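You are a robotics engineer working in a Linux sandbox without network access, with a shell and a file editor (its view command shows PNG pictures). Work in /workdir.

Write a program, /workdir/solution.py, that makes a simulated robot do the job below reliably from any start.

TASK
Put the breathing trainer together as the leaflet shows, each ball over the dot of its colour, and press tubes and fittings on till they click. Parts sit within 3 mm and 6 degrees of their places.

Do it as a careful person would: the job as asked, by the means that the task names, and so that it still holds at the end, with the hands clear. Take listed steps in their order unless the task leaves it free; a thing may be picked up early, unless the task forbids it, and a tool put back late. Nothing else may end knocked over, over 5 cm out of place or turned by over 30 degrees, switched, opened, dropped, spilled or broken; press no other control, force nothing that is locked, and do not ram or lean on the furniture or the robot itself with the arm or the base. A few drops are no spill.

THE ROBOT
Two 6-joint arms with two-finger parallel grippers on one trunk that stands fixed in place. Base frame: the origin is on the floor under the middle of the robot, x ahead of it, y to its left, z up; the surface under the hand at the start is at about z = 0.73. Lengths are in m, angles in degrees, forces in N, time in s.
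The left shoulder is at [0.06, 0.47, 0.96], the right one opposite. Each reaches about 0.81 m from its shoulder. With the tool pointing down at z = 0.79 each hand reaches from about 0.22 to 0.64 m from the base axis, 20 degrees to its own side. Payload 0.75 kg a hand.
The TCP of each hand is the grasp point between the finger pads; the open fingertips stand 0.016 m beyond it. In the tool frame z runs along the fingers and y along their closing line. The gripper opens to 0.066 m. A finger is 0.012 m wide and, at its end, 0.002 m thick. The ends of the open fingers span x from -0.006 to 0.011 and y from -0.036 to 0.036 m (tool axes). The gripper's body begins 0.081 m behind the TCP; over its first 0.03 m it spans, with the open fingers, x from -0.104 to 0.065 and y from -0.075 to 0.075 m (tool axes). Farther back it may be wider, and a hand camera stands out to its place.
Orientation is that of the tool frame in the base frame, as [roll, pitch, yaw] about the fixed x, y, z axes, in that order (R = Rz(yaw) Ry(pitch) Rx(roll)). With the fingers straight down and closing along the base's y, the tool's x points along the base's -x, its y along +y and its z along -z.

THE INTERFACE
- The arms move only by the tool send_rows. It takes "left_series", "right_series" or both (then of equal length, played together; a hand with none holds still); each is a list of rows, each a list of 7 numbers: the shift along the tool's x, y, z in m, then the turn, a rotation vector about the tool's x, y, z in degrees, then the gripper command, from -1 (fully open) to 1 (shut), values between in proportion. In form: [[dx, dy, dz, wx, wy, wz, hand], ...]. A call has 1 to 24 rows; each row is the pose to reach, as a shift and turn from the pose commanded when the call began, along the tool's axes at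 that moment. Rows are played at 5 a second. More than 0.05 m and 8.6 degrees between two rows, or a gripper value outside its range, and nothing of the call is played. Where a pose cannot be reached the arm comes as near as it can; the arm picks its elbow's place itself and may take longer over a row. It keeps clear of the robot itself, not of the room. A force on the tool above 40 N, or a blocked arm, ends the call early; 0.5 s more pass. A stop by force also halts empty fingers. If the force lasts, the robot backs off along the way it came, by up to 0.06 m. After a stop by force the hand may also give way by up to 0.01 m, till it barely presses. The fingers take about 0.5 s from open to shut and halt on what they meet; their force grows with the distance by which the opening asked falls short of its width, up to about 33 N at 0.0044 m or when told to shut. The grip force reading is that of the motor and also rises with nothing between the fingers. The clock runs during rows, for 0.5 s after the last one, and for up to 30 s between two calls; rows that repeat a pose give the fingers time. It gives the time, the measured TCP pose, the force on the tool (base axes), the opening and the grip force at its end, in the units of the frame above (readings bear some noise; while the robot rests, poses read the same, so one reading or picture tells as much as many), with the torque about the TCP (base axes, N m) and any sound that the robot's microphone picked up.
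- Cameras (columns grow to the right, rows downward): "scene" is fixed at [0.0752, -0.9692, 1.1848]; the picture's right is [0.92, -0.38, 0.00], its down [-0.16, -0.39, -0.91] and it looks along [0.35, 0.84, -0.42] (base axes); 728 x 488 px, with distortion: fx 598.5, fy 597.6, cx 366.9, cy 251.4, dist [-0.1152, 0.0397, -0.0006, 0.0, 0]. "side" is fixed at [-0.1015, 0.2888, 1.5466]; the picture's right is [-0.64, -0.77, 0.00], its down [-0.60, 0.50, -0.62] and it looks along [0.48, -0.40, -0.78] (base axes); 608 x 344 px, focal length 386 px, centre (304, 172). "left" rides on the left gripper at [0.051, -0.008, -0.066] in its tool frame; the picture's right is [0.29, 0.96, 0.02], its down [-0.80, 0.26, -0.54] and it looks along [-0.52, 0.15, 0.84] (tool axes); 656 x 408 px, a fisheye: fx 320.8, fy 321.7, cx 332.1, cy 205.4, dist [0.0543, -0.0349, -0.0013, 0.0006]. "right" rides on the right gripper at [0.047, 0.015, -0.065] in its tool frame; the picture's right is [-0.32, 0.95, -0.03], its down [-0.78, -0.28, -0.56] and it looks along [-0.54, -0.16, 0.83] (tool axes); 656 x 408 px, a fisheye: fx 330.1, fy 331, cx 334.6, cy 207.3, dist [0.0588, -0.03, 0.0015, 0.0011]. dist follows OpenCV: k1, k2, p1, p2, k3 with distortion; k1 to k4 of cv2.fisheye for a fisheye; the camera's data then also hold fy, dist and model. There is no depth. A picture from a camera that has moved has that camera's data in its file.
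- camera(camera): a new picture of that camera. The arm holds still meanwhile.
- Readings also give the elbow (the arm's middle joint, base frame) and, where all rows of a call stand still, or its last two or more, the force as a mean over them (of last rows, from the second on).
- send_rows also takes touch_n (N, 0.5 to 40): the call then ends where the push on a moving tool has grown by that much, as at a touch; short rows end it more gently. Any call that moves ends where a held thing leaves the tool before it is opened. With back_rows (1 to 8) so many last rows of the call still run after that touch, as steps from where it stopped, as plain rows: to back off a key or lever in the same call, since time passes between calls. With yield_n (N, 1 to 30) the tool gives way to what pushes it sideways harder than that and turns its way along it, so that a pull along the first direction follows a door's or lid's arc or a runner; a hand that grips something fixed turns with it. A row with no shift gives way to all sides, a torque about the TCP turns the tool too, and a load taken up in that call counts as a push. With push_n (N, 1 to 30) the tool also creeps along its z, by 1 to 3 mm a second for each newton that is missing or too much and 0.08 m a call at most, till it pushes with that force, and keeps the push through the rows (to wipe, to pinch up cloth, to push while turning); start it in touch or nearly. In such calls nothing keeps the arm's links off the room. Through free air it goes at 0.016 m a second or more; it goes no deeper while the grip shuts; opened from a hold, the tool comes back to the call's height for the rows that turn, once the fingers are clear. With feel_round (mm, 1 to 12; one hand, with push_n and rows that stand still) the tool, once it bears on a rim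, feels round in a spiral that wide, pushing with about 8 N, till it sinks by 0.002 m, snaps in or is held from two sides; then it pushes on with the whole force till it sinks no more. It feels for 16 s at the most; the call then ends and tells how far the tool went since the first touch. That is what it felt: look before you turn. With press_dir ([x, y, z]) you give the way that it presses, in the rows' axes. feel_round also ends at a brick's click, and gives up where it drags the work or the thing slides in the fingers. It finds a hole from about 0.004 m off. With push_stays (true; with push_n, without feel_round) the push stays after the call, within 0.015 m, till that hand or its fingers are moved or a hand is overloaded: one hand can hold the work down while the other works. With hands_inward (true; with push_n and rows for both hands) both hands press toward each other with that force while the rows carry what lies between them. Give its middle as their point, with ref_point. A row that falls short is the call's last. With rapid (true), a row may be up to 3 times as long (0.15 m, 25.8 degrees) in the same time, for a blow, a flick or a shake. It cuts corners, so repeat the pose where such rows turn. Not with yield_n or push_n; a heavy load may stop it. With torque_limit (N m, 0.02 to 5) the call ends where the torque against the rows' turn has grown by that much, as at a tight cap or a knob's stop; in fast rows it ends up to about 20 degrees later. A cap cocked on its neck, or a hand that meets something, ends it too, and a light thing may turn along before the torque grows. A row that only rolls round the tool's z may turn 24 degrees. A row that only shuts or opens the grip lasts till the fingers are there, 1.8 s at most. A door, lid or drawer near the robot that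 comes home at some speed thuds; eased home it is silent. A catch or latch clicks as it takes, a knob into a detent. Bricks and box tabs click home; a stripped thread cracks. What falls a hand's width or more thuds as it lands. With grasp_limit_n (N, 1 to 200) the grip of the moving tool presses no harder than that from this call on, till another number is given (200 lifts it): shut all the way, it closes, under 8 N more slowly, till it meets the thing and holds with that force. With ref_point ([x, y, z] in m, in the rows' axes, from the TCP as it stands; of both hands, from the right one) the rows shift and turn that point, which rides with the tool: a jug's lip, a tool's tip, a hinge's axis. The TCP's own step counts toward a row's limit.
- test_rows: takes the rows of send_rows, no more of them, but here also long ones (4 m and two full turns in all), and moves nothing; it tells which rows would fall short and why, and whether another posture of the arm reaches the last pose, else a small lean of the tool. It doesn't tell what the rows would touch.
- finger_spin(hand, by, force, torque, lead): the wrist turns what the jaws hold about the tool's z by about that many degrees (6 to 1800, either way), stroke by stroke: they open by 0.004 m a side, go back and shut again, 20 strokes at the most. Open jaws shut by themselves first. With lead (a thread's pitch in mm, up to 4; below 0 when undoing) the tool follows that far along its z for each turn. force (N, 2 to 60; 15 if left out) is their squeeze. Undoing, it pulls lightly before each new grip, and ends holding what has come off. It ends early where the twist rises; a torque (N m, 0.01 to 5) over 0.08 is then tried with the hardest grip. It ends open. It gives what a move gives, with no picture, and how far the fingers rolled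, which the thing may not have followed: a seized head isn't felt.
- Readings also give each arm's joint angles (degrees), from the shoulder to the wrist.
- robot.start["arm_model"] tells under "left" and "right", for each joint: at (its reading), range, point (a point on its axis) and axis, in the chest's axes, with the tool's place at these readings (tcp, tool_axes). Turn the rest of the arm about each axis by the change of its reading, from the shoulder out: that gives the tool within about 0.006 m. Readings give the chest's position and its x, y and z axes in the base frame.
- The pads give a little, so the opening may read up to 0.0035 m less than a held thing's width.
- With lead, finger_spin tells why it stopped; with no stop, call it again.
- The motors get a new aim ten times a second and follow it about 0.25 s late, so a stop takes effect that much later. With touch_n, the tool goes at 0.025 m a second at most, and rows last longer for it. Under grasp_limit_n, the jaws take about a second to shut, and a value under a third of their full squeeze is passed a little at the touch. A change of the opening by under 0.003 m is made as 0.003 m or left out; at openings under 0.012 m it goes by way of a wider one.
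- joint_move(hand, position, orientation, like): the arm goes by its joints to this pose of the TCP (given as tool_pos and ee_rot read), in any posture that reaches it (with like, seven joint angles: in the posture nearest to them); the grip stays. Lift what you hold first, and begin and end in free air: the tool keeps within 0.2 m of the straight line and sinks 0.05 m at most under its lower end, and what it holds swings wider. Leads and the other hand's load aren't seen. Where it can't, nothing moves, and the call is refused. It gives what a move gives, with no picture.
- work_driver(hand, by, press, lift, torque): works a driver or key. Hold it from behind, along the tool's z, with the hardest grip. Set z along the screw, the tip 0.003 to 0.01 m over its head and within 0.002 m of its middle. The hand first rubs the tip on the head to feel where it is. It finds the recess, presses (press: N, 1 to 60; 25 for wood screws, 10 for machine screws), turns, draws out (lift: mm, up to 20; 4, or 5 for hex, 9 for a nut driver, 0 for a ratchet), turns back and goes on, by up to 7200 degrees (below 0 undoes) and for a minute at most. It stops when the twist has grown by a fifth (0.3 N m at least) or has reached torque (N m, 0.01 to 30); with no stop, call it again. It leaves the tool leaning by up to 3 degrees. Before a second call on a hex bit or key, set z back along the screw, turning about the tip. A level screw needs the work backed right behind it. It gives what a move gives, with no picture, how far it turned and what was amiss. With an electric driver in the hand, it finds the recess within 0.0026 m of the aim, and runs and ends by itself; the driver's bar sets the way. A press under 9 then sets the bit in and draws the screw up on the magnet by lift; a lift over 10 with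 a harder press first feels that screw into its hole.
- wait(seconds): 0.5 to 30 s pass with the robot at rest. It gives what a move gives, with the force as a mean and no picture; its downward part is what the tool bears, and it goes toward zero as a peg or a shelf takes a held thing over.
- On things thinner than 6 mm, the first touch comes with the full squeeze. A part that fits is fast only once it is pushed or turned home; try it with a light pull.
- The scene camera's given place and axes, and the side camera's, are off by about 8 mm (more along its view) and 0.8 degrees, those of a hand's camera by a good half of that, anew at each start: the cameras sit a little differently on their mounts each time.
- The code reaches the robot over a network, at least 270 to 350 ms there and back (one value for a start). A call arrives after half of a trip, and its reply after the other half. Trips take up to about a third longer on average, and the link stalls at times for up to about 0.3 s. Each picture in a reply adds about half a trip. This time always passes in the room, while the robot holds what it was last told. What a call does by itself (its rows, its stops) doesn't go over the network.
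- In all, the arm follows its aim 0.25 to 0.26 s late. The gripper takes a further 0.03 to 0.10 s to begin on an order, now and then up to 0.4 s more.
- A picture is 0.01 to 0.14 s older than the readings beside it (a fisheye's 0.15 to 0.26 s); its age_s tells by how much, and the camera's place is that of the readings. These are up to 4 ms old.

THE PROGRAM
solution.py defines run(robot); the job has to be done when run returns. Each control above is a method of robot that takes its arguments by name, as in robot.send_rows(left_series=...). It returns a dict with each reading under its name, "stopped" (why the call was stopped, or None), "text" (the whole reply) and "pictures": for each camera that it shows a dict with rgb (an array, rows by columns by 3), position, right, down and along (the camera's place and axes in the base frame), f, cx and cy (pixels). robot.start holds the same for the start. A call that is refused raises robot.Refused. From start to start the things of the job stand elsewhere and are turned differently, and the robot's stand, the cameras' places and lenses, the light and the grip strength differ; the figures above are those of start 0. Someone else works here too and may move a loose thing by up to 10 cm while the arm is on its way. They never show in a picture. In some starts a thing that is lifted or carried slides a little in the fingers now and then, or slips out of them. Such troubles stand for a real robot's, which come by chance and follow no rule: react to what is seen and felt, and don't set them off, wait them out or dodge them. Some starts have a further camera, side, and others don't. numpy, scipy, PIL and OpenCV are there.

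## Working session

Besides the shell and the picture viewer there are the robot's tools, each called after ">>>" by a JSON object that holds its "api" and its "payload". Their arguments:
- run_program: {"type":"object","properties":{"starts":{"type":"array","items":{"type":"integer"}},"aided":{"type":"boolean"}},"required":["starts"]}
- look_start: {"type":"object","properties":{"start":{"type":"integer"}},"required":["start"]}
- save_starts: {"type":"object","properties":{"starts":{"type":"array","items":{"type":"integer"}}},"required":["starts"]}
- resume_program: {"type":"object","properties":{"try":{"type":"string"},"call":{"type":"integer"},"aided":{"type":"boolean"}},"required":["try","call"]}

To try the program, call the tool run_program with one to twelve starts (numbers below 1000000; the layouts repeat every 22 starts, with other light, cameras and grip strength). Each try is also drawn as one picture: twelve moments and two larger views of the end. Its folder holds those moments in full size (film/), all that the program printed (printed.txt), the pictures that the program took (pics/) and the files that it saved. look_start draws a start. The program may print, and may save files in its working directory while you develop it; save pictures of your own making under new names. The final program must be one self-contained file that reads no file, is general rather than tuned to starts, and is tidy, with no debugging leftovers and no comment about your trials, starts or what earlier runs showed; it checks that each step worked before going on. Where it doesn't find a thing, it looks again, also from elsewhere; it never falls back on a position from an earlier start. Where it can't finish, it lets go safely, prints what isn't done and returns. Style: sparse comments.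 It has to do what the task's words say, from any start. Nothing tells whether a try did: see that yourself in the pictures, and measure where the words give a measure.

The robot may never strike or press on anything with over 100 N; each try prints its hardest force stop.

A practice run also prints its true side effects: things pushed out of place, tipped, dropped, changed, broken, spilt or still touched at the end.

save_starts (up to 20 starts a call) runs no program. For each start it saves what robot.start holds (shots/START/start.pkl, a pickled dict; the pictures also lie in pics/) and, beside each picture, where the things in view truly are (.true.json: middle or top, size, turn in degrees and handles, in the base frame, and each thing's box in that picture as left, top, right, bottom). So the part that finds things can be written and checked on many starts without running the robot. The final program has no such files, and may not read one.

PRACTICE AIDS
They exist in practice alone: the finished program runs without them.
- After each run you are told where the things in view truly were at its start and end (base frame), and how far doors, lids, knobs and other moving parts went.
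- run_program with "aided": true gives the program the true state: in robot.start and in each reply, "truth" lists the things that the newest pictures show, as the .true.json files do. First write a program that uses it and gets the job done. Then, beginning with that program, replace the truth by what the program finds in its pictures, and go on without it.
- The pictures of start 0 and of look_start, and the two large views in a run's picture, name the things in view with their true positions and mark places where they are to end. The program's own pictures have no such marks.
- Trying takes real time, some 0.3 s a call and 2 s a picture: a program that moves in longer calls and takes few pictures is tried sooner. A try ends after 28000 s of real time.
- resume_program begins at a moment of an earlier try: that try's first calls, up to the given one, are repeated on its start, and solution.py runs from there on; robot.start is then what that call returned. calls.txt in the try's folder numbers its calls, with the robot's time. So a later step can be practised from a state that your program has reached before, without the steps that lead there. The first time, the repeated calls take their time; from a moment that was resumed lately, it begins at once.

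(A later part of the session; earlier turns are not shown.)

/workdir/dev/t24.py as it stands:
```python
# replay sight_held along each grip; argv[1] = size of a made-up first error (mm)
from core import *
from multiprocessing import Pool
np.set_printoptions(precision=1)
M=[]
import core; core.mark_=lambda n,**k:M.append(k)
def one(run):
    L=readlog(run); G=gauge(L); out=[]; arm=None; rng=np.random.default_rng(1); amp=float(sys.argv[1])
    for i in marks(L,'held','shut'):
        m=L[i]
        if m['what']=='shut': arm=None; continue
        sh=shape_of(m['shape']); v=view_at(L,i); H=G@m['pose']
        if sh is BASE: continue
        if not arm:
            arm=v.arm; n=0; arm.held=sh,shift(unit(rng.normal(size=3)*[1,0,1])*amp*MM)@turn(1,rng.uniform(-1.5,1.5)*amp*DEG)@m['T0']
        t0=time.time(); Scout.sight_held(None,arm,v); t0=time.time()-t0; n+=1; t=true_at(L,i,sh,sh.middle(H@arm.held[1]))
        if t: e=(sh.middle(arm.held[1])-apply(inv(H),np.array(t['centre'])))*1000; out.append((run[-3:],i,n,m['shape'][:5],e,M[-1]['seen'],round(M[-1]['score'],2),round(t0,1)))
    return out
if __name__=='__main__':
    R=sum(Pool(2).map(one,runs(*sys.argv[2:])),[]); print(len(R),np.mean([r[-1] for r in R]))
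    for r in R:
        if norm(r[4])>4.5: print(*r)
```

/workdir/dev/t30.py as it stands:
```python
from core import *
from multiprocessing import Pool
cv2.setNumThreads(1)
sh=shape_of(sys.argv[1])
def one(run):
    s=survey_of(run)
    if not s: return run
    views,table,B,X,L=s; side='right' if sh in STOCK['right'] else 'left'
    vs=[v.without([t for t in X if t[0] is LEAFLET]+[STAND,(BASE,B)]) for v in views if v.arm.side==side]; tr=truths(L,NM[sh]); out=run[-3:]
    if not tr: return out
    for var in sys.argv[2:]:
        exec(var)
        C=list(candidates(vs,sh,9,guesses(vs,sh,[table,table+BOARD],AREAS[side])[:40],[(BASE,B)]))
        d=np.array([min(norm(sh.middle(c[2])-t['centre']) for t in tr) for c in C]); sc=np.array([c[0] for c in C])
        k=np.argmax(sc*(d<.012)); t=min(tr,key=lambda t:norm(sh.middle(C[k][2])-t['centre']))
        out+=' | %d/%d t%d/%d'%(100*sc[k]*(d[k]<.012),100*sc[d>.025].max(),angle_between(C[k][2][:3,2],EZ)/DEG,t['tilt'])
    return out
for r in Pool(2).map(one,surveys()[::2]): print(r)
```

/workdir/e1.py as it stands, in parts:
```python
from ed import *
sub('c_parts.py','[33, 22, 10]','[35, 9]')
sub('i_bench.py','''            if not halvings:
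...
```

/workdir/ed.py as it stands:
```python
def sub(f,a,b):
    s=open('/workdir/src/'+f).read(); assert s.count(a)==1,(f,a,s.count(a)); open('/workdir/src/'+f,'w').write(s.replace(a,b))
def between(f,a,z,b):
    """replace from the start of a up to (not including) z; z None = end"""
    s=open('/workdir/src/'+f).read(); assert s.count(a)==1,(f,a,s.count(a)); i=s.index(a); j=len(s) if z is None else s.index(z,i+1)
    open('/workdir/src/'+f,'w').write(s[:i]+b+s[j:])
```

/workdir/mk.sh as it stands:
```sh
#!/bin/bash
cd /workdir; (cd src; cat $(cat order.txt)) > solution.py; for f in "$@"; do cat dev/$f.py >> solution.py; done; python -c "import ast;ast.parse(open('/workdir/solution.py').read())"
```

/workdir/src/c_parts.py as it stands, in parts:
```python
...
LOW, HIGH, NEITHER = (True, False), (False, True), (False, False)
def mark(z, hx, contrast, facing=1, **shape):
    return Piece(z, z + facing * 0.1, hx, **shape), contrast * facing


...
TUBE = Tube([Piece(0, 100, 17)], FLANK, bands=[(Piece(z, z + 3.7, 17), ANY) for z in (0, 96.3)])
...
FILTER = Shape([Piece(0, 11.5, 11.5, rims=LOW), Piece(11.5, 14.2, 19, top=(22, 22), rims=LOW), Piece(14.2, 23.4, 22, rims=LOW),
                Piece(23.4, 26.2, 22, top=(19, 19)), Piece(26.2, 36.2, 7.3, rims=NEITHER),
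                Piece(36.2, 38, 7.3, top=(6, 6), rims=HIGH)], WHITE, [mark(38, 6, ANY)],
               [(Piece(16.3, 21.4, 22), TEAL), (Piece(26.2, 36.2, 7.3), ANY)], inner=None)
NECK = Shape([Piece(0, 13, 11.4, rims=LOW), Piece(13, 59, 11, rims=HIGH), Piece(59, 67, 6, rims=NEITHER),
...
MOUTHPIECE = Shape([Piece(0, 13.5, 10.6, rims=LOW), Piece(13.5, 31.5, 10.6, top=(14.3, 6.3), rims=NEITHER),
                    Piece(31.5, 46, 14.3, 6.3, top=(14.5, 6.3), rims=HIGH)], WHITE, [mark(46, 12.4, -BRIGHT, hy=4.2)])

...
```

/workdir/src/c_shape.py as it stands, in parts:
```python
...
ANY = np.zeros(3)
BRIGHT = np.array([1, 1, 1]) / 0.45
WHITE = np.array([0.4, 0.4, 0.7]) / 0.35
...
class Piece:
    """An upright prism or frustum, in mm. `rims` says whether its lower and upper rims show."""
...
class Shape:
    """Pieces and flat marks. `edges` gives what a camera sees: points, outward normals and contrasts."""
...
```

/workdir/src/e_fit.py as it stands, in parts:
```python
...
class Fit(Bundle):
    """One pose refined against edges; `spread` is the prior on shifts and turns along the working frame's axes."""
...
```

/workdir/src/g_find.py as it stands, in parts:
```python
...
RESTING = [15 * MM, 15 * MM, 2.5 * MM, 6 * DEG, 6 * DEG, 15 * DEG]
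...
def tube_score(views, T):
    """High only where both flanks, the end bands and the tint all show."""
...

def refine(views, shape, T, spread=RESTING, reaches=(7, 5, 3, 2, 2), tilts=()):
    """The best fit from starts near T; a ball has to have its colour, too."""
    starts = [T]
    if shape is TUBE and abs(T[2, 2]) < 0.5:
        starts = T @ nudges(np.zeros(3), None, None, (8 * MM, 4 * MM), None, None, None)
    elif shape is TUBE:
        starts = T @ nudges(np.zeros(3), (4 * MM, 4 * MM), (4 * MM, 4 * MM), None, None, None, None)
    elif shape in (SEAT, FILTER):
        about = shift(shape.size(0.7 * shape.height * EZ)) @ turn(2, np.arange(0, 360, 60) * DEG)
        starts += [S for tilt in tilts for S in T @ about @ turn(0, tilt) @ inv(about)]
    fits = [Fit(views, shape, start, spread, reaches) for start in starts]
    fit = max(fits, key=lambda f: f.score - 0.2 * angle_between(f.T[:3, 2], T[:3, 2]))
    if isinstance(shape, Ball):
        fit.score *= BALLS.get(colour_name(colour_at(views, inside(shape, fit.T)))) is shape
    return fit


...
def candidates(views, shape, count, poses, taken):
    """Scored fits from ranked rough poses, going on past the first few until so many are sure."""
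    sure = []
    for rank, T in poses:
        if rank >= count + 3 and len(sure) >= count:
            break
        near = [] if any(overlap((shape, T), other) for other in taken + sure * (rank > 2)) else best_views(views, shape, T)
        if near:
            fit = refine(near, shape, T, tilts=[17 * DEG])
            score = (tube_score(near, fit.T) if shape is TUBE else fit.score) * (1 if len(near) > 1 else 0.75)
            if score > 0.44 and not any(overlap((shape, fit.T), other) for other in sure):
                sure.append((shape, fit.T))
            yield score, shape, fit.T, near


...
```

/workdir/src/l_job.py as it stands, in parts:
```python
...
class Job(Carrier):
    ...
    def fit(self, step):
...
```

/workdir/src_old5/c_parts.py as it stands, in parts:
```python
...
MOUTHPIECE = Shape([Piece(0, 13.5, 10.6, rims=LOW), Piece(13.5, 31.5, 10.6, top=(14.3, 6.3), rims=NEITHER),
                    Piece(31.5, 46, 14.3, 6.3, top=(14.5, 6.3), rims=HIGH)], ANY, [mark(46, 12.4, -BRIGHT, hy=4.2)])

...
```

View /workdir/tmp/a.png

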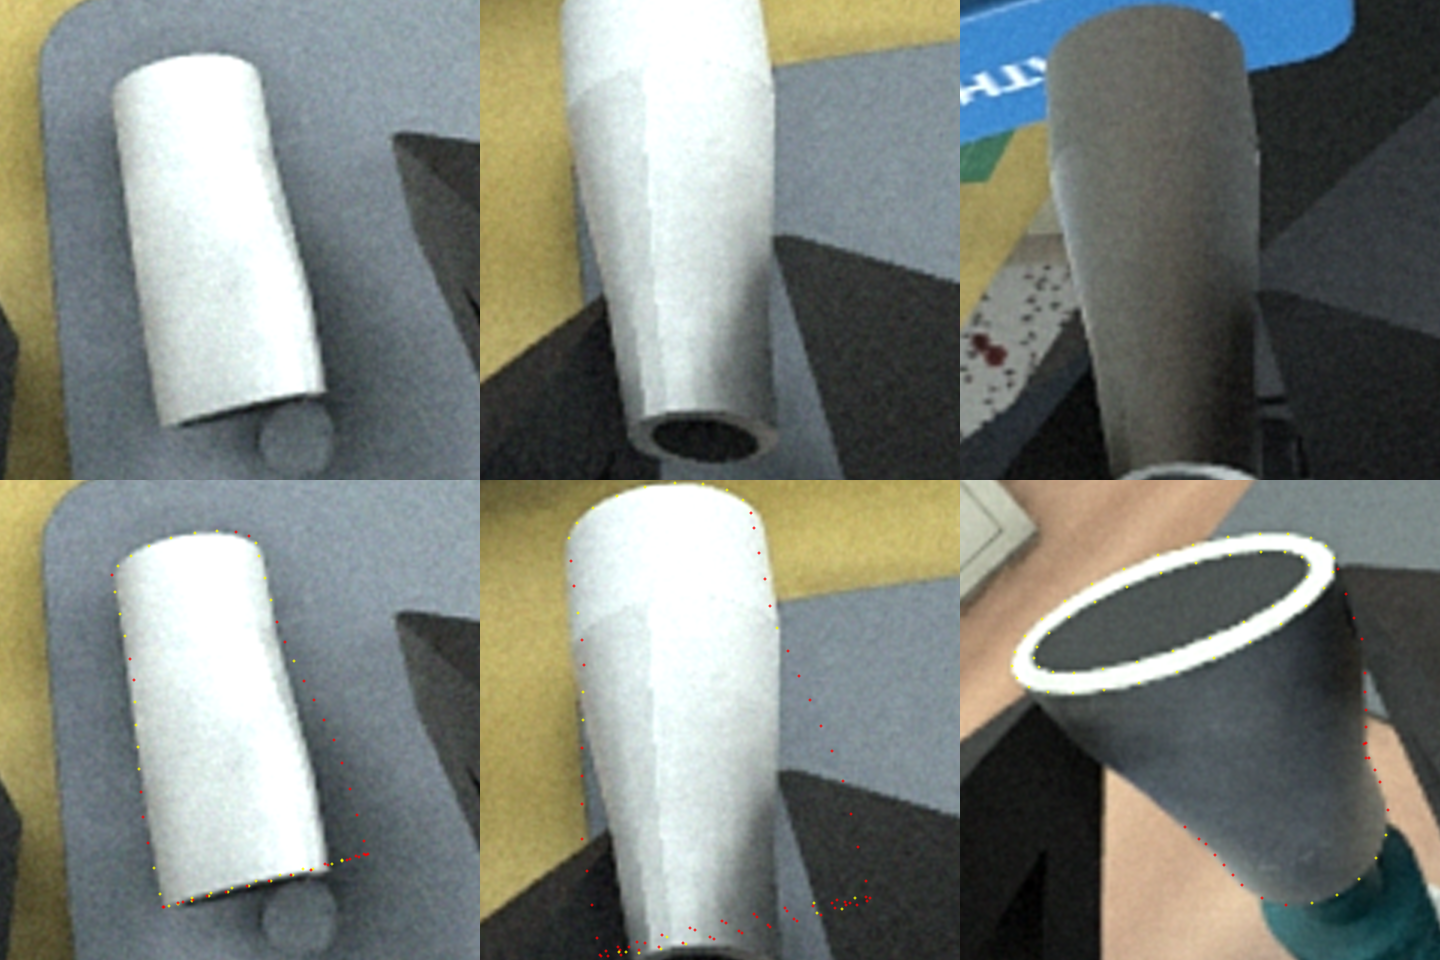

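```bash
cd /workdir; python - <<'E'
from ed import *
sub('c_parts.py','rims=HIGH)], WHITE, [mark(46','rims=HIGH)], ANY, [mark(46')
sub('c_parts.py','WHITE, [mark(38, 6, ANY)]','ANY, [mark(38, 6, -BRIGHT)]')
sub('c_parts.py','(Piece(26.2, 36.2, 7.3), ANY)','(Piece(26.2, 36.2, 7.3), -BRIGHT)')
sub('g_find.py','''def refine(views''','''def likelihood(views, shape, fit):
    """The score of a fit seen from above, where the white fittings are brighter than what they lie on."""
    if shape in (FILTER, MOUTHPIECE):
        return Fit(views, Shape(shape.pieces, WHITE, shape.marks, shape.bands, shape.inner), fit.T, RESTING, (3, 2)).score
    return tube_score(views, fit.T) if shape is TUBE else fit.score


def refine(views''')
sub('g_find.py','(tube_score(near, fit.T) if shape is TUBE else fit.score) * (1','likelihood(near, shape, fit) * (1')
E
./mk.sh log; cd dev; OMP_NUM_THREADS=1 python t30.py FILTER "0" | tr '\n' ' '; echo; OMP_NUM_THREADS=1 python t30.py MOUTHPIECE "0" | tr '\n' ' ';  OMP_NUM_THREADS=1 python t24.py 0 019 2>&1 | tail -15 | cut -c1-200
```

```text
110 | 52/19 t1/0 112 | 50/19 t1/0 114 | 49/23 t0/0 116 | 49/23 t1/0 118 | 51/22 t0/0 120 | 50/23 t2/0 221 | 54/19 t2/0 223 | 52/21 t2/0 225 | 54/23 t0/0 227 | 58/23 t0/0 229 | 51/25 t5/0 019_start231 233 | 41/19 t12/15 235 | 46/22 t0/0 237 | 54/21 t1/0 
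110 | 71/32 t95/97 112 | 70/29 t97/97 114 | 67/26 t104/106 116 | 64/29 t96/97 118 | 69/35 t89/87 120 | 77/32 t95/97 221 | 71/27 t97/97 223 | 73/27 t95/97 225 | 69/34 t96/97 227 | 79/31 t96/97 229 | 65/30 t96/97 019_start231 233 | 79/29 t95/97 235 | 63/25 t96/97 237 | 51/32 t89/92 445 0.2217977528089888
233 575 2 HEAD [-3.3 -1.2  3.4] 0.63 0.64 0.2
233 586 3 HEAD [-3.8 -1.4  4.1] 0.73 0.72 0.2
```

```bash
cd /workdir; python - <<'E'
from ed import *
sub('c_parts.py','[mark(38, 6, -BRIGHT)]','[mark(38, 6, -2 * BRIGHT)]')
sub('c_parts.py','(Piece(26.2, 36.2, 7.3), -BRIGHT)','(Piece(26.2, 36.2, 7.3), -2 * BRIGHT)')
E
./mk.sh log; rm -rf src_old6; cp -r src src_old6; sed -n 30,62p src/j_scout.py
```

```text
    """The pose set upright if it nearly is."""
    if angle_between(T[:3, 2], EZ) > (2 if shape is HEAD else 7) * DEG:
        return T
    return along(shape.middle(T), EZ, T[:3, 0]) @ shift(-shape.middle(np.eye(4)))


class Scout(Bench):
    def overview(self, arm, scatter):
        spots = SURVEY[arm.side] + self.dice.normal(size=2) * scatter
        return list(self.look(arm, [(np.r_[at, self.table], 0.34, (0.1, 0, -1)) for at in spots]))

    def survey(self, scatter):
        """Calibrates both arms on the base and finds everything; gives the colours of the dots."""
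        views = []
        for arm in self.arms:
            views += [self.picture(arm)] + self.overview(arm, scatter)
            find_eye(arm, [v for v in views if v.arm is arm])
        for view in views:
            view.place()
        sightings = base_sightings(views, self.table)
        if not sightings:
            raise Trouble("the base is not in sight")
        for arm in reversed(self.arms):
            point = raised(sightings[-1].T, 30 * MM)[:3, 3]
            close = list(self.look_round(arm, point, 0.25, ((0, 0), (0.7, 0), (0.4, 0.6), (0.4, -0.6))))
            views += close
            sightings += base_sightings(close, self.table)
        dots = [colour_order([s.view], apply(s.T, BASE.size(np.c_[DOTS, [PLATE] * 3]))) for s in sightings]
        self.table, self.base = calibrate(self.arms, sightings)
        for view in views:
            view.place()
        self.fixtures = find_fixtures([v.without(self.trainer()) for v in views], self.table)
        for arm in reversed(self.arms):
```

>>> {"api": "run_program", "payload": {"starts": [238,239,240,241,242,243,244,245,246,247,250,253], "aided": true}}

```text
start 238: the program ran to its end; ended at 1008 s after 608 calls; force stops 0; side effects: none; picture: runs/020_start238/film.png
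truly, at the start (base frame, m): breathing trainer base middle [0.511, -0.045, 0.796], turned 159.0 degrees; ball seat middle [0.349, 0.236, 0.756], turned -78.0 degrees; red ball middle [0.254, 0.295, 0.751], turned -139.0 degrees; ball seat middle [0.287, 0.246, 0.756], turned -151.0 degrees; yellow ball middle [0.345, 0.086, 0.751], turned -31.0 degrees; ball seat middle [0.435, 0.167, 0.756], turned -93.0 degrees; green ball middle [0.38, 0.303, 0.757], turned -36.0 degrees; clear tube middle [0.534, 0.295, 0.762], turned 148.0 degrees; clear tube middle [0.399, 0.202, 0.762], turned -60.0 degrees; clear tube middle [0.573, 0.099, 0.756], turned -42.0 degrees; trainer head middle [0.535, -0.319, 0.757], turned -42.0 degrees; round filter middle [0.345, -0.163, 0.758], turned 5.0 degrees; ribbed neck middle [0.367, -0.312, 0.756], turned -98.0 degrees; flat mouthpiece middle [0.338, -0.383, 0.748], turned 111.0 degrees; grey fittings board middle [0.477, -0.257, 0.746], turned -81.0 degrees; white tube board middle [0.415, 0.22, 0.746], turned -86.0 degrees
truly, at the end (base frame, m): breathing trainer base middle [0.39, 0.007, 0.796], turned 62.0 degrees; ball seat middle [0.361, -0.006, 0.767], turned -152.0 degrees; red ball middle [0.254, 0.295, 0.751], turned -139.0 degrees; ball seat middle [0.402, 0.072, 0.767], turned 173.0 degrees; yellow ball middle [0.345, 0.086, 0.751], turned -31.0 degrees; ball seat middle [0.381, 0.033, 0.767], turned -47.0 degrees; green ball middle [0.38, 0.303, 0.757], turned -36.0 degrees; clear tube middle [0.678, 0.239, 0.756], turned -35.0 degrees; clear tube middle [0.361, -0.007, 0.805], turned 57.0 degrees; clear tube middle [0.382, 0.033, 0.805], turned -64.0 degrees; trainer head middle [0.535, -0.319, 0.757], turned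 -42.0 degrees; round filter middle [0.345, -0.163, 0.758], turned 5.0 degrees; ribbed neck middle [0.367, -0.312, 0.756], turned -98.0 degrees; flat mouthpiece middle [0.338, -0.383, 0.748], turned 111.0 degrees; muslin cloth middle [0.511, 0.461, 0.761], its own corners [[0.531, 0.472, 0.74], [0.51, 0.35, 0.74], [0.587, 0.419, 0.74], [0.498, 0.586, 0.74]], 25% lying open; felt filter middle [0.539, -0.493, 0.756], turned -75.0 degrees
Not fitted: tube for the green ball, red ball, yellow ball, green ball, head, filter, neck, mouthpiece (no hand can get at the part).

start 239: the program did not end by itself; ended at 106 s after 86 calls; force stops 0; side effects: none; picture: runs/020_start239/film.png
truly, at the start (base frame, m): breathing trainer base middle [0.446, -0.083, 0.791], turned 11.0 degrees; ball seat middle [0.318, 0.256, 0.745], turned -56.0 degrees; red ball middle [0.308, 0.136, 0.746], turned 92.0 degrees; ball seat middle [0.414, 0.254, 0.745], turned 43.0 degrees; yellow ball middle [0.296, 0.029, 0.746], turned 72.0 degrees; ball seat middle [0.432, 0.05, 0.751], turned 148.0 degrees; green ball middle [0.471, 0.155, 0.752], turned -157.0 degrees; clear tube middle [0.555, 0.174, 0.788], turned 34.0 degrees; clear tube middle [0.545, 0.112, 0.788], turned -48.0 degrees; clear tube middle [0.662, 0.216, 0.751], turned -124.0 degrees; trainer head middle [0.482, -0.38, 0.752], turned 46.0 degrees; round filter middle [0.43, -0.268, 0.758], turned -30.0 degrees; ribbed neck middle [0.276, -0.217, 0.745], turned 20.0 degrees; flat mouthpiece middle [0.296, -0.441, 0.743], turned -108.0 degrees; white tube board middle [0.46, 0.127, 0.741], turned -100.0 degrees; muslin cloth middle [0.596, 0.359, 0.756], its own corners [[0.618, 0.366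, 0.735], [0.573, 0.25, 0.735], [0.665, 0.307, 0.735], [0.607, 0.484, 0.735]], 25% lying open
truly, at the end (base frame, m): breathing trainer base middle [0.446, -0.083, 0.791], turned 11.0 degrees; ball seat middle [0.318, 0.256, 0.745], turned -56.0 degrees; red ball middle [0.308, 0.136, 0.746], turned 92.0 degrees; ball seat middle [0.414, 0.254, 0.745], turned 43.0 degrees; yellow ball middle [0.296, 0.029, 0.746], turned 72.0 degrees; ball seat middle [0.432, 0.05, 0.751], turned 148.0 degrees; green ball middle [0.471, 0.155, 0.752], turned -157.0 degrees; clear tube middle [0.555, 0.174, 0.788], turned 34.0 degrees; clear tube middle [0.545, 0.112, 0.788], turned -48.0 degrees; clear tube middle [0.662, 0.216, 0.751], turned -124.0 degrees; trainer head middle [0.482, -0.38, 0.752], turned 46.0 degrees; round filter middle [0.43, -0.268, 0.758], turned -30.0 degrees; ribbed neck middle [0.276, -0.217, 0.745], turned 20.0 degrees; flat mouthpiece middle [0.296, -0.441, 0.743], turned -108.0 degrees; white tube board middle [0.46, 0.127, 0.741], turned -100.0 degrees; breathing trainer leaflet middle [0.734, -0.155, 0.867], turned -89.0 degrees

start 240: the program ran to its end; ended at 1648 s after 958 calls; force stops 0; side effects: none; picture: runs/020_start240/film.png
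truly, at the start (base frame, m): breathing trainer base middle [0.486, -0.052, 0.783], turned -127.0 degrees; ball seat middle [0.266, 0.306, 0.738], turned -131.0 degrees; red ball middle [0.303, 0.2, 0.744], turned 53.0 degrees; ball seat middle [0.36, 0.192, 0.743], turned -156.0 degrees; yellow ball middle [0.326, 0.153, 0.744], turned 149.0 degrees; ball seat middle [0.469, 0.109, 0.743], turned -124.0 degrees; green ball middle [0.331, 0.301, 0.739], turned 125.0 degrees; clear tube middle [0.523, 0.244, 0.749], turned -179.0 degrees; clear tube middle [0.389, 0.298, 0.747], turned 37.0 degrees; clear tube middle [0.589, 0.254, 0.743], turned -122.0 degrees; trainer head middle [0.481, -0.279, 0.744], turned 91.0 degrees; round filter middle [0.322, -0.389, 0.751], turned -104.0 degrees; ribbed neck middle [0.316, -0.334, 0.744], turned 102.0 degrees; flat mouthpiece middle [0.271, -0.254, 0.736], turned -174.0 degrees; white tube board middle [0.414, 0.188, 0.734], turned -86.0 degrees; grey fittings board middle [0.425, -0.302, 0.733], turned -77.0 degrees
truly, at the end (base frame, m): breathing trainer base middle [0.345, -0.046, 0.783], turned 19.0 degrees; ball seat middle [0.357, -0.022, 0.755], turned -25.0 degrees; red ball middle [0.315, -0.037, 0.774], turned -137.0 degrees; ball seat middle [0.398, -0.009, 0.755], turned -94.0 degrees; yellow ball middle [0.357, -0.022, 0.774], turned -163.0 degrees; ball seat middle [0.315, -0.037, 0.755], turned 60.0 degrees; green ball middle [0.398, -0.009, 0.774], turned -108.0 degrees; clear tube middle [0.357, -0.022, 0.792], turned 68.0 degrees; clear tube middle [0.316, -0.036, 0.792], turned 39.0 degrees; clear tube middle [0.398, -0.008, 0.792], turned 55.0 degrees; trainer head middle [0.339, -0.028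, 0.843], turned 19.0 degrees; round filter middle [0.3, -0.089, 0.77], turned 124.0 degrees; ribbed neck middle [0.3, -0.089, 0.81], turned -34.0 degrees; flat mouthpiece middle [0.271, -0.254, 0.736], turned -174.0 degrees; muslin cloth middle [0.536, 0.441, 0.749], its own corners [[0.557, 0.451, 0.728], [0.528, 0.33, 0.728], [0.609, 0.394, 0.728], [0.531, 0.567, 0.728]], 25% lying open; filter cap middle [0.578, -0.524, 0.748], turned -87.0 degrees
Not fitted: mouthpiece (no hand can get at the part).

start 241: the program ran to its end; ended at 1118 s after 606 calls; force stops 0; side effects: none; picture: runs/020_start241/film.png
truly, at the start (base frame, m): breathing trainer base middle [0.495, -0.021, 0.779], turned 92.0 degrees; ball seat middle [0.339, 0.283, 0.739], turned -153.0 degrees; red ball middle [0.39, 0.147, 0.74], turned -142.0 degrees; ball seat middle [0.448, 0.272, 0.739], turned 39.0 degrees; yellow ball middle [0.402, 0.24, 0.74], turned 98.0 degrees; ball seat middle [0.398, 0.04, 0.733], turned 84.0 degrees; green ball middle [0.502, 0.344, 0.734], turned 125.0 degrees; clear tube middle [0.378, 0.341, 0.742], turned 148.0 degrees; clear tube middle [0.651, 0.161, 0.739], turned -59.0 degrees; clear tube middle [0.546, 0.106, 0.744], turned 79.0 degrees; trainer head middle [0.501, -0.246, 0.74], turned 76.0 degrees; round filter middle [0.311, -0.216, 0.747], turned 6.0 degrees; ribbed neck middle [0.29, -0.337, 0.734], turned 168.0 degrees; flat mouthpiece middle [0.406, -0.257, 0.737], turned 80.0 degrees; white tube board middle [0.452, 0.212, 0.729], turned -99.0 degrees; grey fittings board middle [0.428, -0.238, 0.729], turned -99.0 degrees
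truly, at the end (base frame, m): breathing trainer base middle [0.453, -0.02, 0.779], turned 40.0 degrees; ball seat middle [0.421, -0.022, 0.75], turned 69.0 degrees; red ball middle [0.421, -0.022, 0.77], turned -29.0 degrees; ball seat middle [0.454, 0.006, 0.75], turned -40.0 degrees; yellow ball middle [0.454, 0.006, 0.77], turned 102.0 degrees; ball seat middle [0.488, 0.035, 0.75], turned 51.0 degrees; green ball middle [0.488, 0.035, 0.77], turned 5.0 degrees; clear tube middle [0.455, 0.007, 0.788], turned 103.0 degrees; clear tube middle [0.488, 0.035, 0.788], turned 2.0 degrees; clear tube middle [0.421, -0.022, 0.788], turned 98.0 degrees; trainer head middle [0.44, -0.006, 0.839], turned 41.0 degrees; round filter middle [0.427, -0.078, 0.766], turned 16.0 degrees; ribbed neck middle [0.427, -0.078, 0.807], turned -129.0 degrees; flat mouthpiece middle [0.427, -0.078, 0.851], turned -140.0 degrees; filter cap middle [0.461, -0.544, 0.741], turned -95.0 degrees; felt filter middle [0.467, -0.482, 0.738], turned -95.0 degrees
The trainer is put together.

start 242: the program did not end by itself; ended at 108 s after 85 calls; force stops 0; side effects: none; picture: runs/020_start242/film.png
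truly, at the start (base frame, m): breathing trainer base middle [0.386, -0.19, 0.785], turned -176.0 degrees; ball seat middle [0.427, 0.028, 0.745], turned 6.0 degrees; red ball middle [0.373, 0.015, 0.746], turned -85.0 degrees; ball seat middle [0.275, 0.154, 0.74], turned -77.0 degrees; yellow ball middle [0.261, -0.069, 0.741], turned 150.0 degrees; ball seat middle [0.362, -0.075, 0.74], turned -167.0 degrees; green ball middle [0.499, 0.118, 0.746], turned 168.0 degrees; clear tube middle [0.45, 0.146, 0.748], turned -24.0 degrees; clear tube middle [0.384, 0.095, 0.751], turned -126.0 degrees; clear tube middle [0.586, 0.101, 0.745], turned -60.0 degrees; trainer head middle [0.424, -0.453, 0.746], turned 118.0 degrees; round filter middle [0.294, -0.449, 0.753], turned 65.0 degrees; ribbed neck middle [0.243, -0.498, 0.745], turned -163.0 degrees; flat mouthpiece middle [0.369, -0.499, 0.744], turned -28.0 degrees; white tube board middle [0.414, 0.038, 0.736], turned -94.0 degrees; grey fittings board middle [0.371, -0.443, 0.736], turned -88.0 degrees
truly, at the end (base frame, m): breathing trainer base middle [0.386, -0.19, 0.785], turned -176.0 degrees; ball seat middle [0.427, 0.028, 0.745], turned 6.0 degrees; red ball middle [0.373, 0.015, 0.746], turned -85.0 degrees; ball seat middle [0.275, 0.154, 0.74], turned -77.0 degrees; yellow ball middle [0.261, -0.069, 0.741], turned 150.0 degrees; ball seat middle [0.362, -0.075, 0.74], turned -167.0 degrees; green ball middle [0.499, 0.118, 0.746], turned 168.0 degrees; clear tube middle [0.45, 0.146, 0.748], turned -24.0 degrees; clear tube middle [0.384, 0.095, 0.751], turned -126.0 degrees; clear tube middle [0.586, 0.101, 0.745], turned -60.0 degrees; trainer head middle [0.424, -0.453, 0.746], turned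 118.0 degrees; round filter middle [0.294, -0.449, 0.753], turned 65.0 degrees; ribbed neck middle [0.243, -0.498, 0.745], turned -163.0 degrees; flat mouthpiece middle [0.369, -0.499, 0.744], turned -28.0 degrees; white tube board middle [0.414, 0.038, 0.736], turned -94.0 degrees; breathing trainer leaflet middle [0.691, -0.216, 0.862], turned -87.0 degrees

start 243: the program ran to its end; ended at 1102 s after 603 calls; force stops 0; side effects: none; picture: runs/020_start243/film.png
truly, at the start (base frame, m): breathing trainer base middle [0.418, -0.034, 0.785], turned 19.0 degrees; ball seat middle [0.368, 0.228, 0.745], turned 24.0 degrees; red ball middle [0.304, 0.143, 0.746], turned 155.0 degrees; ball seat middle [0.415, 0.148, 0.745], turned 105.0 degrees; yellow ball middle [0.352, 0.18, 0.746], turned -33.0 degrees; ball seat middle [0.428, 0.109, 0.745], turned 69.0 degrees; green ball middle [0.255, 0.253, 0.74], turned 84.0 degrees; clear tube middle [0.51, 0.19, 0.75], turned -99.0 degrees; clear tube middle [0.413, 0.349, 0.745], turned -98.0 degrees; clear tube middle [0.565, 0.12, 0.745], turned 26.0 degrees; trainer head middle [0.471, -0.262, 0.746], turned 3.0 degrees; round filter middle [0.353, -0.242, 0.752], turned 145.0 degrees; ribbed neck middle [0.463, -0.42, 0.742], turned -12.0 degrees; flat mouthpiece middle [0.331, -0.358, 0.743], turned -43.0 degrees; white tube board middle [0.403, 0.162, 0.735], turned -86.0 degrees; muslin cloth middle [0.52, 0.403, 0.751], its own corners [[0.54, 0.413, 0.729], [0.512, 0.292, 0.729], [0.593, 0.357, 0.729], [0.514, 0.528, 0.729]], 25% lying open
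truly, at the end (base frame, m): breathing trainer base middle [0.395, -0.043, 0.785], turned -29.0 degrees; ball seat middle [0.458, -0.057, 0.756], turned 54.0 degrees; red ball middle [0.383, -0.015, 0.776], turned -167.0 degrees; ball seat middle [0.383, -0.015, 0.756], turned 36.0 degrees; yellow ball middle [0.421, -0.035, 0.776], turned 30.0 degrees; ball seat middle [0.421, -0.035, 0.756], turned -154.0 degrees; green ball middle [0.458, -0.057, 0.776], turned -113.0 degrees; clear tube middle [0.459, -0.057, 0.794], turned 21.0 degrees; clear tube middle [0.421, -0.036, 0.794], turned -58.0 degrees; clear tube middle [0.383, -0.015, 0.794], turned 142.0 degrees; trainer head middle [0.404, -0.027, 0.845], turned -29.0 degrees; round filter middle [0.332, -0.039, 0.772], turned 27.0 degrees; ribbed neck middle [0.332, -0.039, 0.812], turned 169.0 degrees; flat mouthpiece middle [0.333, -0.038, 0.859], turned 154.0 degrees; muslin cloth middle [0.52, 0.403, 0.75], its own corners [[0.541, 0.412, 0.729], [0.511, 0.291, 0.729], [0.592, 0.355, 0.729], [0.514, 0.528, 0.729]], 25% lying open; filter cap middle [0.606, -0.562, 0.748], turned -100.0 degrees
The trainer is put together.

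start 244: the program ran to its end; ended at 956 s after 561 calls; force stops 0; side effects: none; picture: runs/020_start244/film.png
truly, at the start (base frame, m): breathing trainer base middle [0.463, -0.065, 0.791], turned 14.0 degrees; ball seat middle [0.305, 0.293, 0.748], turned -139.0 degrees; red ball middle [0.465, 0.187, 0.751], turned 176.0 degrees; ball seat middle [0.376, 0.194, 0.75], turned 168.0 degrees; yellow ball middle [0.271, 0.11, 0.746], turned 69.0 degrees; ball seat middle [0.378, 0.034, 0.745], turned -44.0 degrees; green ball middle [0.381, 0.296, 0.746], turned -55.0 degrees; clear tube middle [0.536, 0.252, 0.756], turned -155.0 degrees; clear tube middle [0.544, 0.174, 0.756], turned 126.0 degrees; clear tube middle [0.541, 0.015, 0.75], turned 89.0 degrees; trainer head middle [0.481, -0.345, 0.751], turned 53.0 degrees; round filter middle [0.262, -0.316, 0.752], turned 135.0 degrees; ribbed neck middle [0.397, -0.251, 0.751], turned 144.0 degrees; flat mouthpiece middle [0.293, -0.243, 0.749], turned -156.0 degrees; white tube board middle [0.422, 0.182, 0.741], turned -91.0 degrees; grey fittings board middle [0.407, -0.282, 0.74], turned -81.0 degrees
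truly, at the end (base frame, m): breathing trainer base middle [0.346, -0.074, 0.791], turned 31.0 degrees; ball seat middle [0.315, -0.072, 0.762], turned 26.0 degrees; red ball middle [0.315, -0.072, 0.782], turned -165.0 degrees; ball seat middle [0.352, -0.048, 0.762], turned -57.0 degrees; yellow ball middle [0.352, -0.048, 0.782], turned -132.0 degrees; ball seat middle [0.39, -0.025, 0.762], turned -59.0 degrees; green ball middle [0.39, -0.025, 0.782], turned -87.0 degrees; clear tube middle [0.315, -0.071, 0.8], turned 51.0 degrees; clear tube middle [0.39, -0.025, 0.8], turned 73.0 degrees; clear tube middle [0.353, -0.048, 0.8], turned -164.0 degrees; trainer head middle [0.336, -0.058, 0.852], turned 32.0 degrees; round filter middle [0.311, -0.127, 0.778], turned 136.0 degrees; ribbed neck middle [0.311, -0.127, 0.819], turned -137.0 degrees; flat mouthpiece middle [0.311, -0.128, 0.863], turned -148.0 degrees; felt filter middle [0.475, -0.61, 0.75], turned -72.0 degrees; jet cone middle [0.532, -0.592, 0.758], turned -72.0 degrees
The trainer is put together.

start 245: the program did not end by itself; ended at 113 s after 85 calls; force stops 0; side effects: none; picture: runs/020_start245/film.png
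truly, at the start (base frame, m): breathing trainer base middle [0.418, -0.069, 0.785], turned 171.0 degrees; ball seat middle [0.42, 0.168, 0.746], turned -87.0 degrees; red ball middle [0.409, 0.236, 0.741], turned -117.0 degrees; ball seat middle [0.484, 0.188, 0.746], turned -76.0 degrees; yellow ball middle [0.36, 0.063, 0.747], turned 55.0 degrees; ball seat middle [0.463, 0.023, 0.74], turned -38.0 degrees; green ball middle [0.33, 0.136, 0.741], turned -149.0 degrees; clear tube middle [0.449, 0.132, 0.751], turned 24.0 degrees; clear tube middle [0.553, 0.138, 0.782], turned -30.0 degrees; clear tube middle [0.644, 0.211, 0.746], turned -19.0 degrees; trainer head middle [0.531, -0.302, 0.747], turned 106.0 degrees; round filter middle [0.392, -0.38, 0.753], turned 166.0 degrees; ribbed neck middle [0.432, -0.462, 0.743], turned -161.0 degrees; flat mouthpiece middle [0.375, -0.247, 0.738], turned 113.0 degrees; white tube board middle [0.469, 0.132, 0.736], turned -86.0 degrees; grey fittings board middle [0.501, -0.358, 0.736], turned -96.0 degrees
truly, at the end (base frame, m): breathing trainer base middle [0.418, -0.069, 0.785], turned 171.0 degrees; ball seat middle [0.42, 0.168, 0.746], turned -87.0 degrees; red ball middle [0.409, 0.236, 0.741], turned -117.0 degrees; ball seat middle [0.484, 0.188, 0.746], turned -76.0 degrees; yellow ball middle [0.36, 0.063, 0.747], turned 55.0 degrees; ball seat middle [0.463, 0.023, 0.74], turned -38.0 degrees; green ball middle [0.33, 0.136, 0.741], turned -149.0 degrees; clear tube middle [0.449, 0.132, 0.751], turned 24.0 degrees; clear tube middle [0.553, 0.138, 0.782], turned -30.0 degrees; clear tube middle [0.644, 0.211, 0.746], turned -19.0 degrees; trainer head middle [0.531, -0.302, 0.747], turned 106.0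 degrees; round filter middle [0.392, -0.38, 0.753], turned 166.0 degrees; ribbed neck middle [0.432, -0.462, 0.743], turned -161.0 degrees; flat mouthpiece middle [0.375, -0.247, 0.738], turned 113.0 degrees; white tube board middle [0.469, 0.132, 0.736], turned -86.0 degrees; breathing trainer leaflet middle [0.776, -0.093, 0.862], turned -92.0 degrees

start 246: the program ran to its end; ended at 1049 s after 588 calls; force stops 0; side effects: none; picture: runs/020_start246/film.png
truly, at the start (base frame, m): breathing trainer base middle [0.431, -0.066, 0.793], turned 54.0 degrees; ball seat middle [0.483, 0.19, 0.752], turned -20.0 degrees; red ball middle [0.337, 0.112, 0.753], turned -126.0 degrees; ball seat middle [0.373, 0.309, 0.746], turned -69.0 degrees; yellow ball middle [0.411, 0.236, 0.753], turned 169.0 degrees; ball seat middle [0.432, 0.107, 0.752], turned -37.0 degrees; green ball middle [0.344, 0.202, 0.753], turned -4.0 degrees; clear tube middle [0.557, 0.279, 0.758], turned 172.0 degrees; clear tube middle [0.599, 0.185, 0.755], turned -40.0 degrees; clear tube middle [0.62, 0.109, 0.752], turned 12.0 degrees; trainer head middle [0.454, -0.412, 0.752], turned 28.0 degrees; round filter middle [0.446, -0.243, 0.76], turned -7.0 degrees; ribbed neck middle [0.356, -0.274, 0.752], turned 56.0 degrees; flat mouthpiece middle [0.312, -0.312, 0.748], turned -120.0 degrees; white tube board middle [0.438, 0.189, 0.742], turned -85.0 degrees; muslin cloth middle [0.574, 0.428, 0.758], its own corners [[0.595, 0.436, 0.736], [0.561, 0.317, 0.736], [0.645, 0.378, 0.736], [0.574, 0.553, 0.736]], 25% lying open
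truly, at the end (base frame, m): breathing trainer base middle [0.413, -0.402, 0.784], turned 126.0 degrees; ball seat middle [0.419, -0.429, 0.762], turned -41.0 degrees; red ball middle [0.399, -0.444, 0.758], turned -22.0 degrees; ball seat middle [0.392, -0.338, 0.766], turned 123.0 degrees; yellow ball middle [0.373, -0.407, 0.758], turned -149.0 degrees; ball seat middle [0.403, -0.385, 0.763], turned -98.0 degrees; green ball middle [0.346, -0.371, 0.758], turned -14.0 degrees; clear tube middle [0.423, -0.427, 0.764], turned 124.0 degrees; clear tube middle [0.396, -0.39, 0.764], turned -32.0 degrees; clear tube middle [0.37, -0.354, 0.764], turned -46.0 degrees; trainer head middle [0.365, -0.437, 0.757], turned 126.0 degrees; round filter middle [0.456, -0.444, 0.813], turned 136.0 degrees; ribbed neck middle [0.422, -0.468, 0.808], turned -60.0 degrees; flat mouthpiece middle [0.385, -0.497, 0.802], turned -49.0 degrees; felt filter middle [0.591, -0.538, 0.752], turned -62.0 degrees; muslin cloth middle [0.574, 0.428, 0.758], its own corners [[0.595, 0.436, 0.736], [0.561, 0.317, 0.736], [0.645, 0.378, 0.736], [0.574, 0.553, 0.736]], 25% lying open
The trainer is put together.

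start 247: the program ran to its end; ended at 1833 s after 1096 calls; force stops 0; side effects: none; picture: runs/020_start247/film.png
truly, at the start (base frame, m): breathing trainer base middle [0.422, -0.078, 0.796], turned 24.0 degrees; ball seat middle [0.387, 0.256, 0.753], turned -143.0 degrees; red ball middle [0.364, 0.112, 0.756], turned -117.0 degrees; ball seat middle [0.439, 0.191, 0.755], turned 29.0 degrees; yellow ball middle [0.356, 0.15, 0.758], turned 156.0 degrees; ball seat middle [0.401, 0.034, 0.752], turned 71.0 degrees; green ball middle [0.3, 0.255, 0.75], turned -61.0 degrees; clear tube middle [0.549, 0.287, 0.756], turned -120.0 degrees; clear tube middle [0.436, 0.13, 0.761], turned 63.0 degrees; clear tube middle [0.603, 0.14, 0.759], turned -69.0 degrees; trainer head middle [0.278, -0.35, 0.756], turned 94.0 degrees; round filter middle [0.37, -0.384, 0.763], turned -44.0 degrees; ribbed neck middle [0.405, -0.324, 0.756], turned -16.0 degrees; flat mouthpiece middle [0.439, -0.331, 0.753], turned -12.0 degrees; white tube board middle [0.443, 0.14, 0.746], turned -97.0 degrees; grey fittings board middle [0.376, -0.309, 0.745], turned -80.0 degrees
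truly, at the end (base frame, m): breathing trainer base middle [0.241, -0.107, 0.796], turned 59.0 degrees; ball seat middle [0.211, -0.118, 0.767], turned 60.0 degrees; red ball middle [0.211, -0.118, 0.787], turned 27.0 degrees; ball seat middle [0.257, -0.041, 0.767], turned 13.0 degrees; yellow ball middle [0.356, 0.15, 0.758], turned 156.0 degrees; ball seat middle [0.235, -0.08, 0.767], turned -167.0 degrees; green ball middle [0.3, 0.255, 0.75], turned -61.0 degrees; clear tube middle [0.257, -0.042, 0.805], turned -104.0 degrees; clear tube middle [0.234, -0.08, 0.805], turned 45.0 degrees; clear tube middle [0.211, -0.118, 0.805], turned 47.0 degrees; trainer head middle [0.278, -0.35, 0.756], turned 94.0 degrees; round filter middle [0.37, -0.384, 0.763], turned -44.0 degrees; ribbed neck middle [0.405, -0.324, 0.756], turned -16.0 degrees; flat mouthpiece middle [0.439, -0.331, 0.753], turned -12.0 degrees; filter cap middle [0.496, -0.605, 0.758], turned -105.0 degrees; felt filter middle [0.513, -0.543, 0.755], turned -105.0 degrees
Not fitted: red ball, yellow ball, green ball, head, filter, neck, mouthpiece (the part is not in sight).

start 250: the program ran to its end; ended at 996 s after 569 calls; force stops 0; side effects: none; picture: runs/020_start250/film.png
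truly, at the start (base frame, m): breathing trainer base middle [0.375, -0.128, 0.785], turned 131.0 degrees; ball seat middle [0.257, 0.166, 0.739], turned -123.0 degrees; red ball middle [0.423, 0.181, 0.746], turned 79.0 degrees; ball seat middle [0.351, 0.196, 0.745], turned -47.0 degrees; yellow ball middle [0.304, 0.007, 0.74], turned -149.0 degrees; ball seat middle [0.396, 0.037, 0.745], turned 88.0 degrees; green ball middle [0.407, 0.228, 0.74], turned 151.0 degrees; clear tube middle [0.521, 0.236, 0.746], turned 74.0 degrees; clear tube middle [0.431, 0.111, 0.751], turned 158.0 degrees; clear tube middle [0.476, 0.044, 0.782], turned 26.0 degrees; trainer head middle [0.406, -0.353, 0.746], turned 83.0 degrees; round filter middle [0.315, -0.268, 0.753], turned -124.0 degrees; ribbed neck middle [0.33, -0.355, 0.746], turned -111.0 degrees; flat mouthpiece middle [0.251, -0.404, 0.746], turned 84.0 degrees; white tube board middle [0.399, 0.117, 0.736], turned -97.0 degrees; muslin cloth middle [0.55, 0.331, 0.751], its own corners [[0.572, 0.338, 0.73], [0.525, 0.223, 0.73], [0.615, 0.274, 0.73], [0.564, 0.456, 0.73]], 25% lying open
truly, at the end (base frame, m): breathing trainer base middle [0.322, -0.079, 0.785], turned 30.0 degrees; ball seat middle [0.366, -0.032, 0.757], turned -45.0 degrees; red ball middle [0.291, -0.076, 0.776], turned -22.0 degrees; ball seat middle [0.328, -0.054, 0.757], turned -149.0 degrees; yellow ball middle [0.328, -0.054, 0.776], turned -140.0 degrees; ball seat middle [0.291, -0.076, 0.757], turned -91.0 degrees; green ball middle [0.366, -0.032, 0.776], turned -132.0 degrees; clear tube middle [0.366, -0.032, 0.794], turned -154.0 degrees; clear tube middle [0.329, -0.053, 0.794], turned 51.0 degrees; clear tube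 middle [0.291, -0.075, 0.794], turned -31.0 degrees; trainer head middle [0.312, -0.063, 0.845], turned 30.0 degrees; round filter middle [0.286, -0.131, 0.772], turned -154.0 degrees; ribbed neck middle [0.286, -0.131, 0.812], turned -22.0 degrees; flat mouthpiece middle [0.286, -0.13, 0.857], turned -150.0 degrees; filter cap middle [0.482, -0.622, 0.748], turned -111.0 degrees; felt filter middle [0.504, -0.563, 0.745], turned -111.0 degrees
The trainer is put together.

start 253: the program did not end by itself; ended at 104 s after 85 calls; force stops 0; side effects: none; picture: runs/020_start253/film.png
truly, at the start (base frame, m): breathing trainer base middle [0.503, -0.129, 0.791], turned 104.0 degrees; ball seat middle [0.428, 0.201, 0.745], turned 16.0 degrees; red ball middle [0.507, 0.137, 0.751], turned -12.0 degrees; ball seat middle [0.412, 0.065, 0.75], turned 146.0 degrees; yellow ball middle [0.35, -0.01, 0.751], turned -131.0 degrees; ball seat middle [0.442, 0.005, 0.75], turned -34.0 degrees; green ball middle [0.303, 0.14, 0.746], turned -156.0 degrees; clear tube middle [0.632, 0.096, 0.75], turned 133.0 degrees; clear tube middle [0.474, 0.082, 0.756], turned 129.0 degrees; clear tube middle [0.645, 0.036, 0.75], turned 162.0 degrees; trainer head middle [0.531, -0.418, 0.751], turned -79.0 degrees; round filter middle [0.435, -0.281, 0.752], turned 88.0 degrees; ribbed neck middle [0.431, -0.426, 0.751], turned 89.0 degrees; flat mouthpiece middle [0.524, -0.281, 0.749], turned 70.0 degrees; grey fittings board middle [0.498, -0.386, 0.74], turned -69.0 degrees; white tube board middle [0.452, 0.083, 0.741], turned -86.0 degrees
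truly, at the end (base frame, m): breathing trainer base middle [0.503, -0.129, 0.791], turned 104.0 degrees; ball seat middle [0.428, 0.201, 0.745], turned 16.0 degrees; red ball middle [0.507, 0.137, 0.751], turned -12.0 degrees; ball seat middle [0.412, 0.065, 0.75], turned 146.0 degrees; yellow ball middle [0.35, -0.01, 0.751], turned -131.0 degrees; ball seat middle [0.442, 0.005, 0.75], turned -34.0 degrees; green ball middle [0.303, 0.14, 0.746], turned -156.0 degrees; clear tube middle [0.632, 0.096, 0.75], turned 133.0 degrees; clear tube middle [0.474, 0.082, 0.756], turned 129.0 degrees; clear tube middle [0.645, 0.036, 0.75], turned 162.0 degrees; trainer head middle [0.531, -0.418, 0.751], turned -79.0 degrees; round filter middle [0.435, -0.281, 0.752], turned 88.0 degrees; ribbed neck middle [0.431, -0.426, 0.751], turned 89.0 degrees; flat mouthpiece middle [0.524, -0.281, 0.749], turned 70.0 degrees; white tube board middle [0.452, 0.083, 0.741], turned -86.0 degrees; breathing trainer leaflet middle [0.761, -0.177, 0.867], turned -88.0 degrees
```

```bash
cd /workdir; ls runs/020_start239; cat runs/020_start239/printed.txt | tail -5; tail -3 runs/020_start239/calls.txt; for s in 238 240 241 243 244 246 247 250; do awk 'NR>80 && NR<92' runs/020_start$s/calls.txt | cut -c1-40 | tr '\n' ';' | cut -c1-420; echo; done
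```

```text
calls.txt
film
film.png
mine
pics
printed.txt
solution.py
84 104.0 s joint_move
85 105.3 s wait
86 105.5 s camera
81 110.5 s wait;82 110.8 s camera;83 114.2 s joint_move;84 115.5 s wait;85 115.9 s camera;86 118.5 s joint_move;87 120.8 s joint_move;88 122.3 s wait;89 122.8 s camera;90 125.1 s send_rows;91 126.6 s joint_move;

81 103.2 s wait;82 103.5 s camera;83 105.2 s joint_move;84 106.6 s joint_move;85 107.9 s wait;86 108.3 s camera;87 110.7 s joint_move;88 113.2 s joint_move;89 114.8 s wait;90 115.4 s camera;91 118.3 s send_rows;

81 108.1 s wait;82 108.5 s camera;83 111.7 s joint_move;84 113.1 s wait;85 113.5 s camera;86 116.0 s joint_move;87 119.2 s joint_move;88 120.8 s wait;89 121.5 s camera;90 124.3 s send_rows;91 125.8 s joint_move;

81 106.8 s joint_move;82 108.1 s wait;83 108.5 s camera;84 111.8 s joint_move;85 113.1 s wait;86 113.5 s camera;87 115.6 s joint_move;88 117.2 s wait;89 117.8 s camera;90 120.3 s send_rows;91 121.8 s joint_move;

81 108.0 s camera;82 109.6 s joint_move;83 110.9 s wait;84 111.2 s camera;85 112.8 s joint_move;86 114.3 s joint_move;87 115.6 s wait;88 115.9 s camera;89 118.6 s joint_move;90 121.8 s joint_move;91 123.4 s wait;

81 105.7 s wait;82 106.1 s camera;83 109.7 s joint_move;84 111.0 s wait;85 111.3 s camera;86 113.8 s joint_move;87 116.5 s joint_move;88 118.0 s wait;89 148.4 s camera;90 150.8 s send_rows;91 152.3 s joint_move;

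81 116.5 s joint_move;82 118.2 s wait;83 118.9 s camera;84 122.7 s joint_move;85 124.4 s wait;86 125.1 s camera;87 157.6 s joint_move;88 160.1 s joint_move;89 161.6 s wait;90 162.1 s camera;91 164.4 s send_rows;

81 113.4 s wait;82 113.7 s camera;83 115.7 s joint_move;84 117.0 s wait;85 117.3 s camera;86 120.0 s joint_move;87 122.5 s joint_move;88 124.0 s wait;89 124.5 s camera;90 126.9 s send_rows;91 128.3 s joint_move;
```

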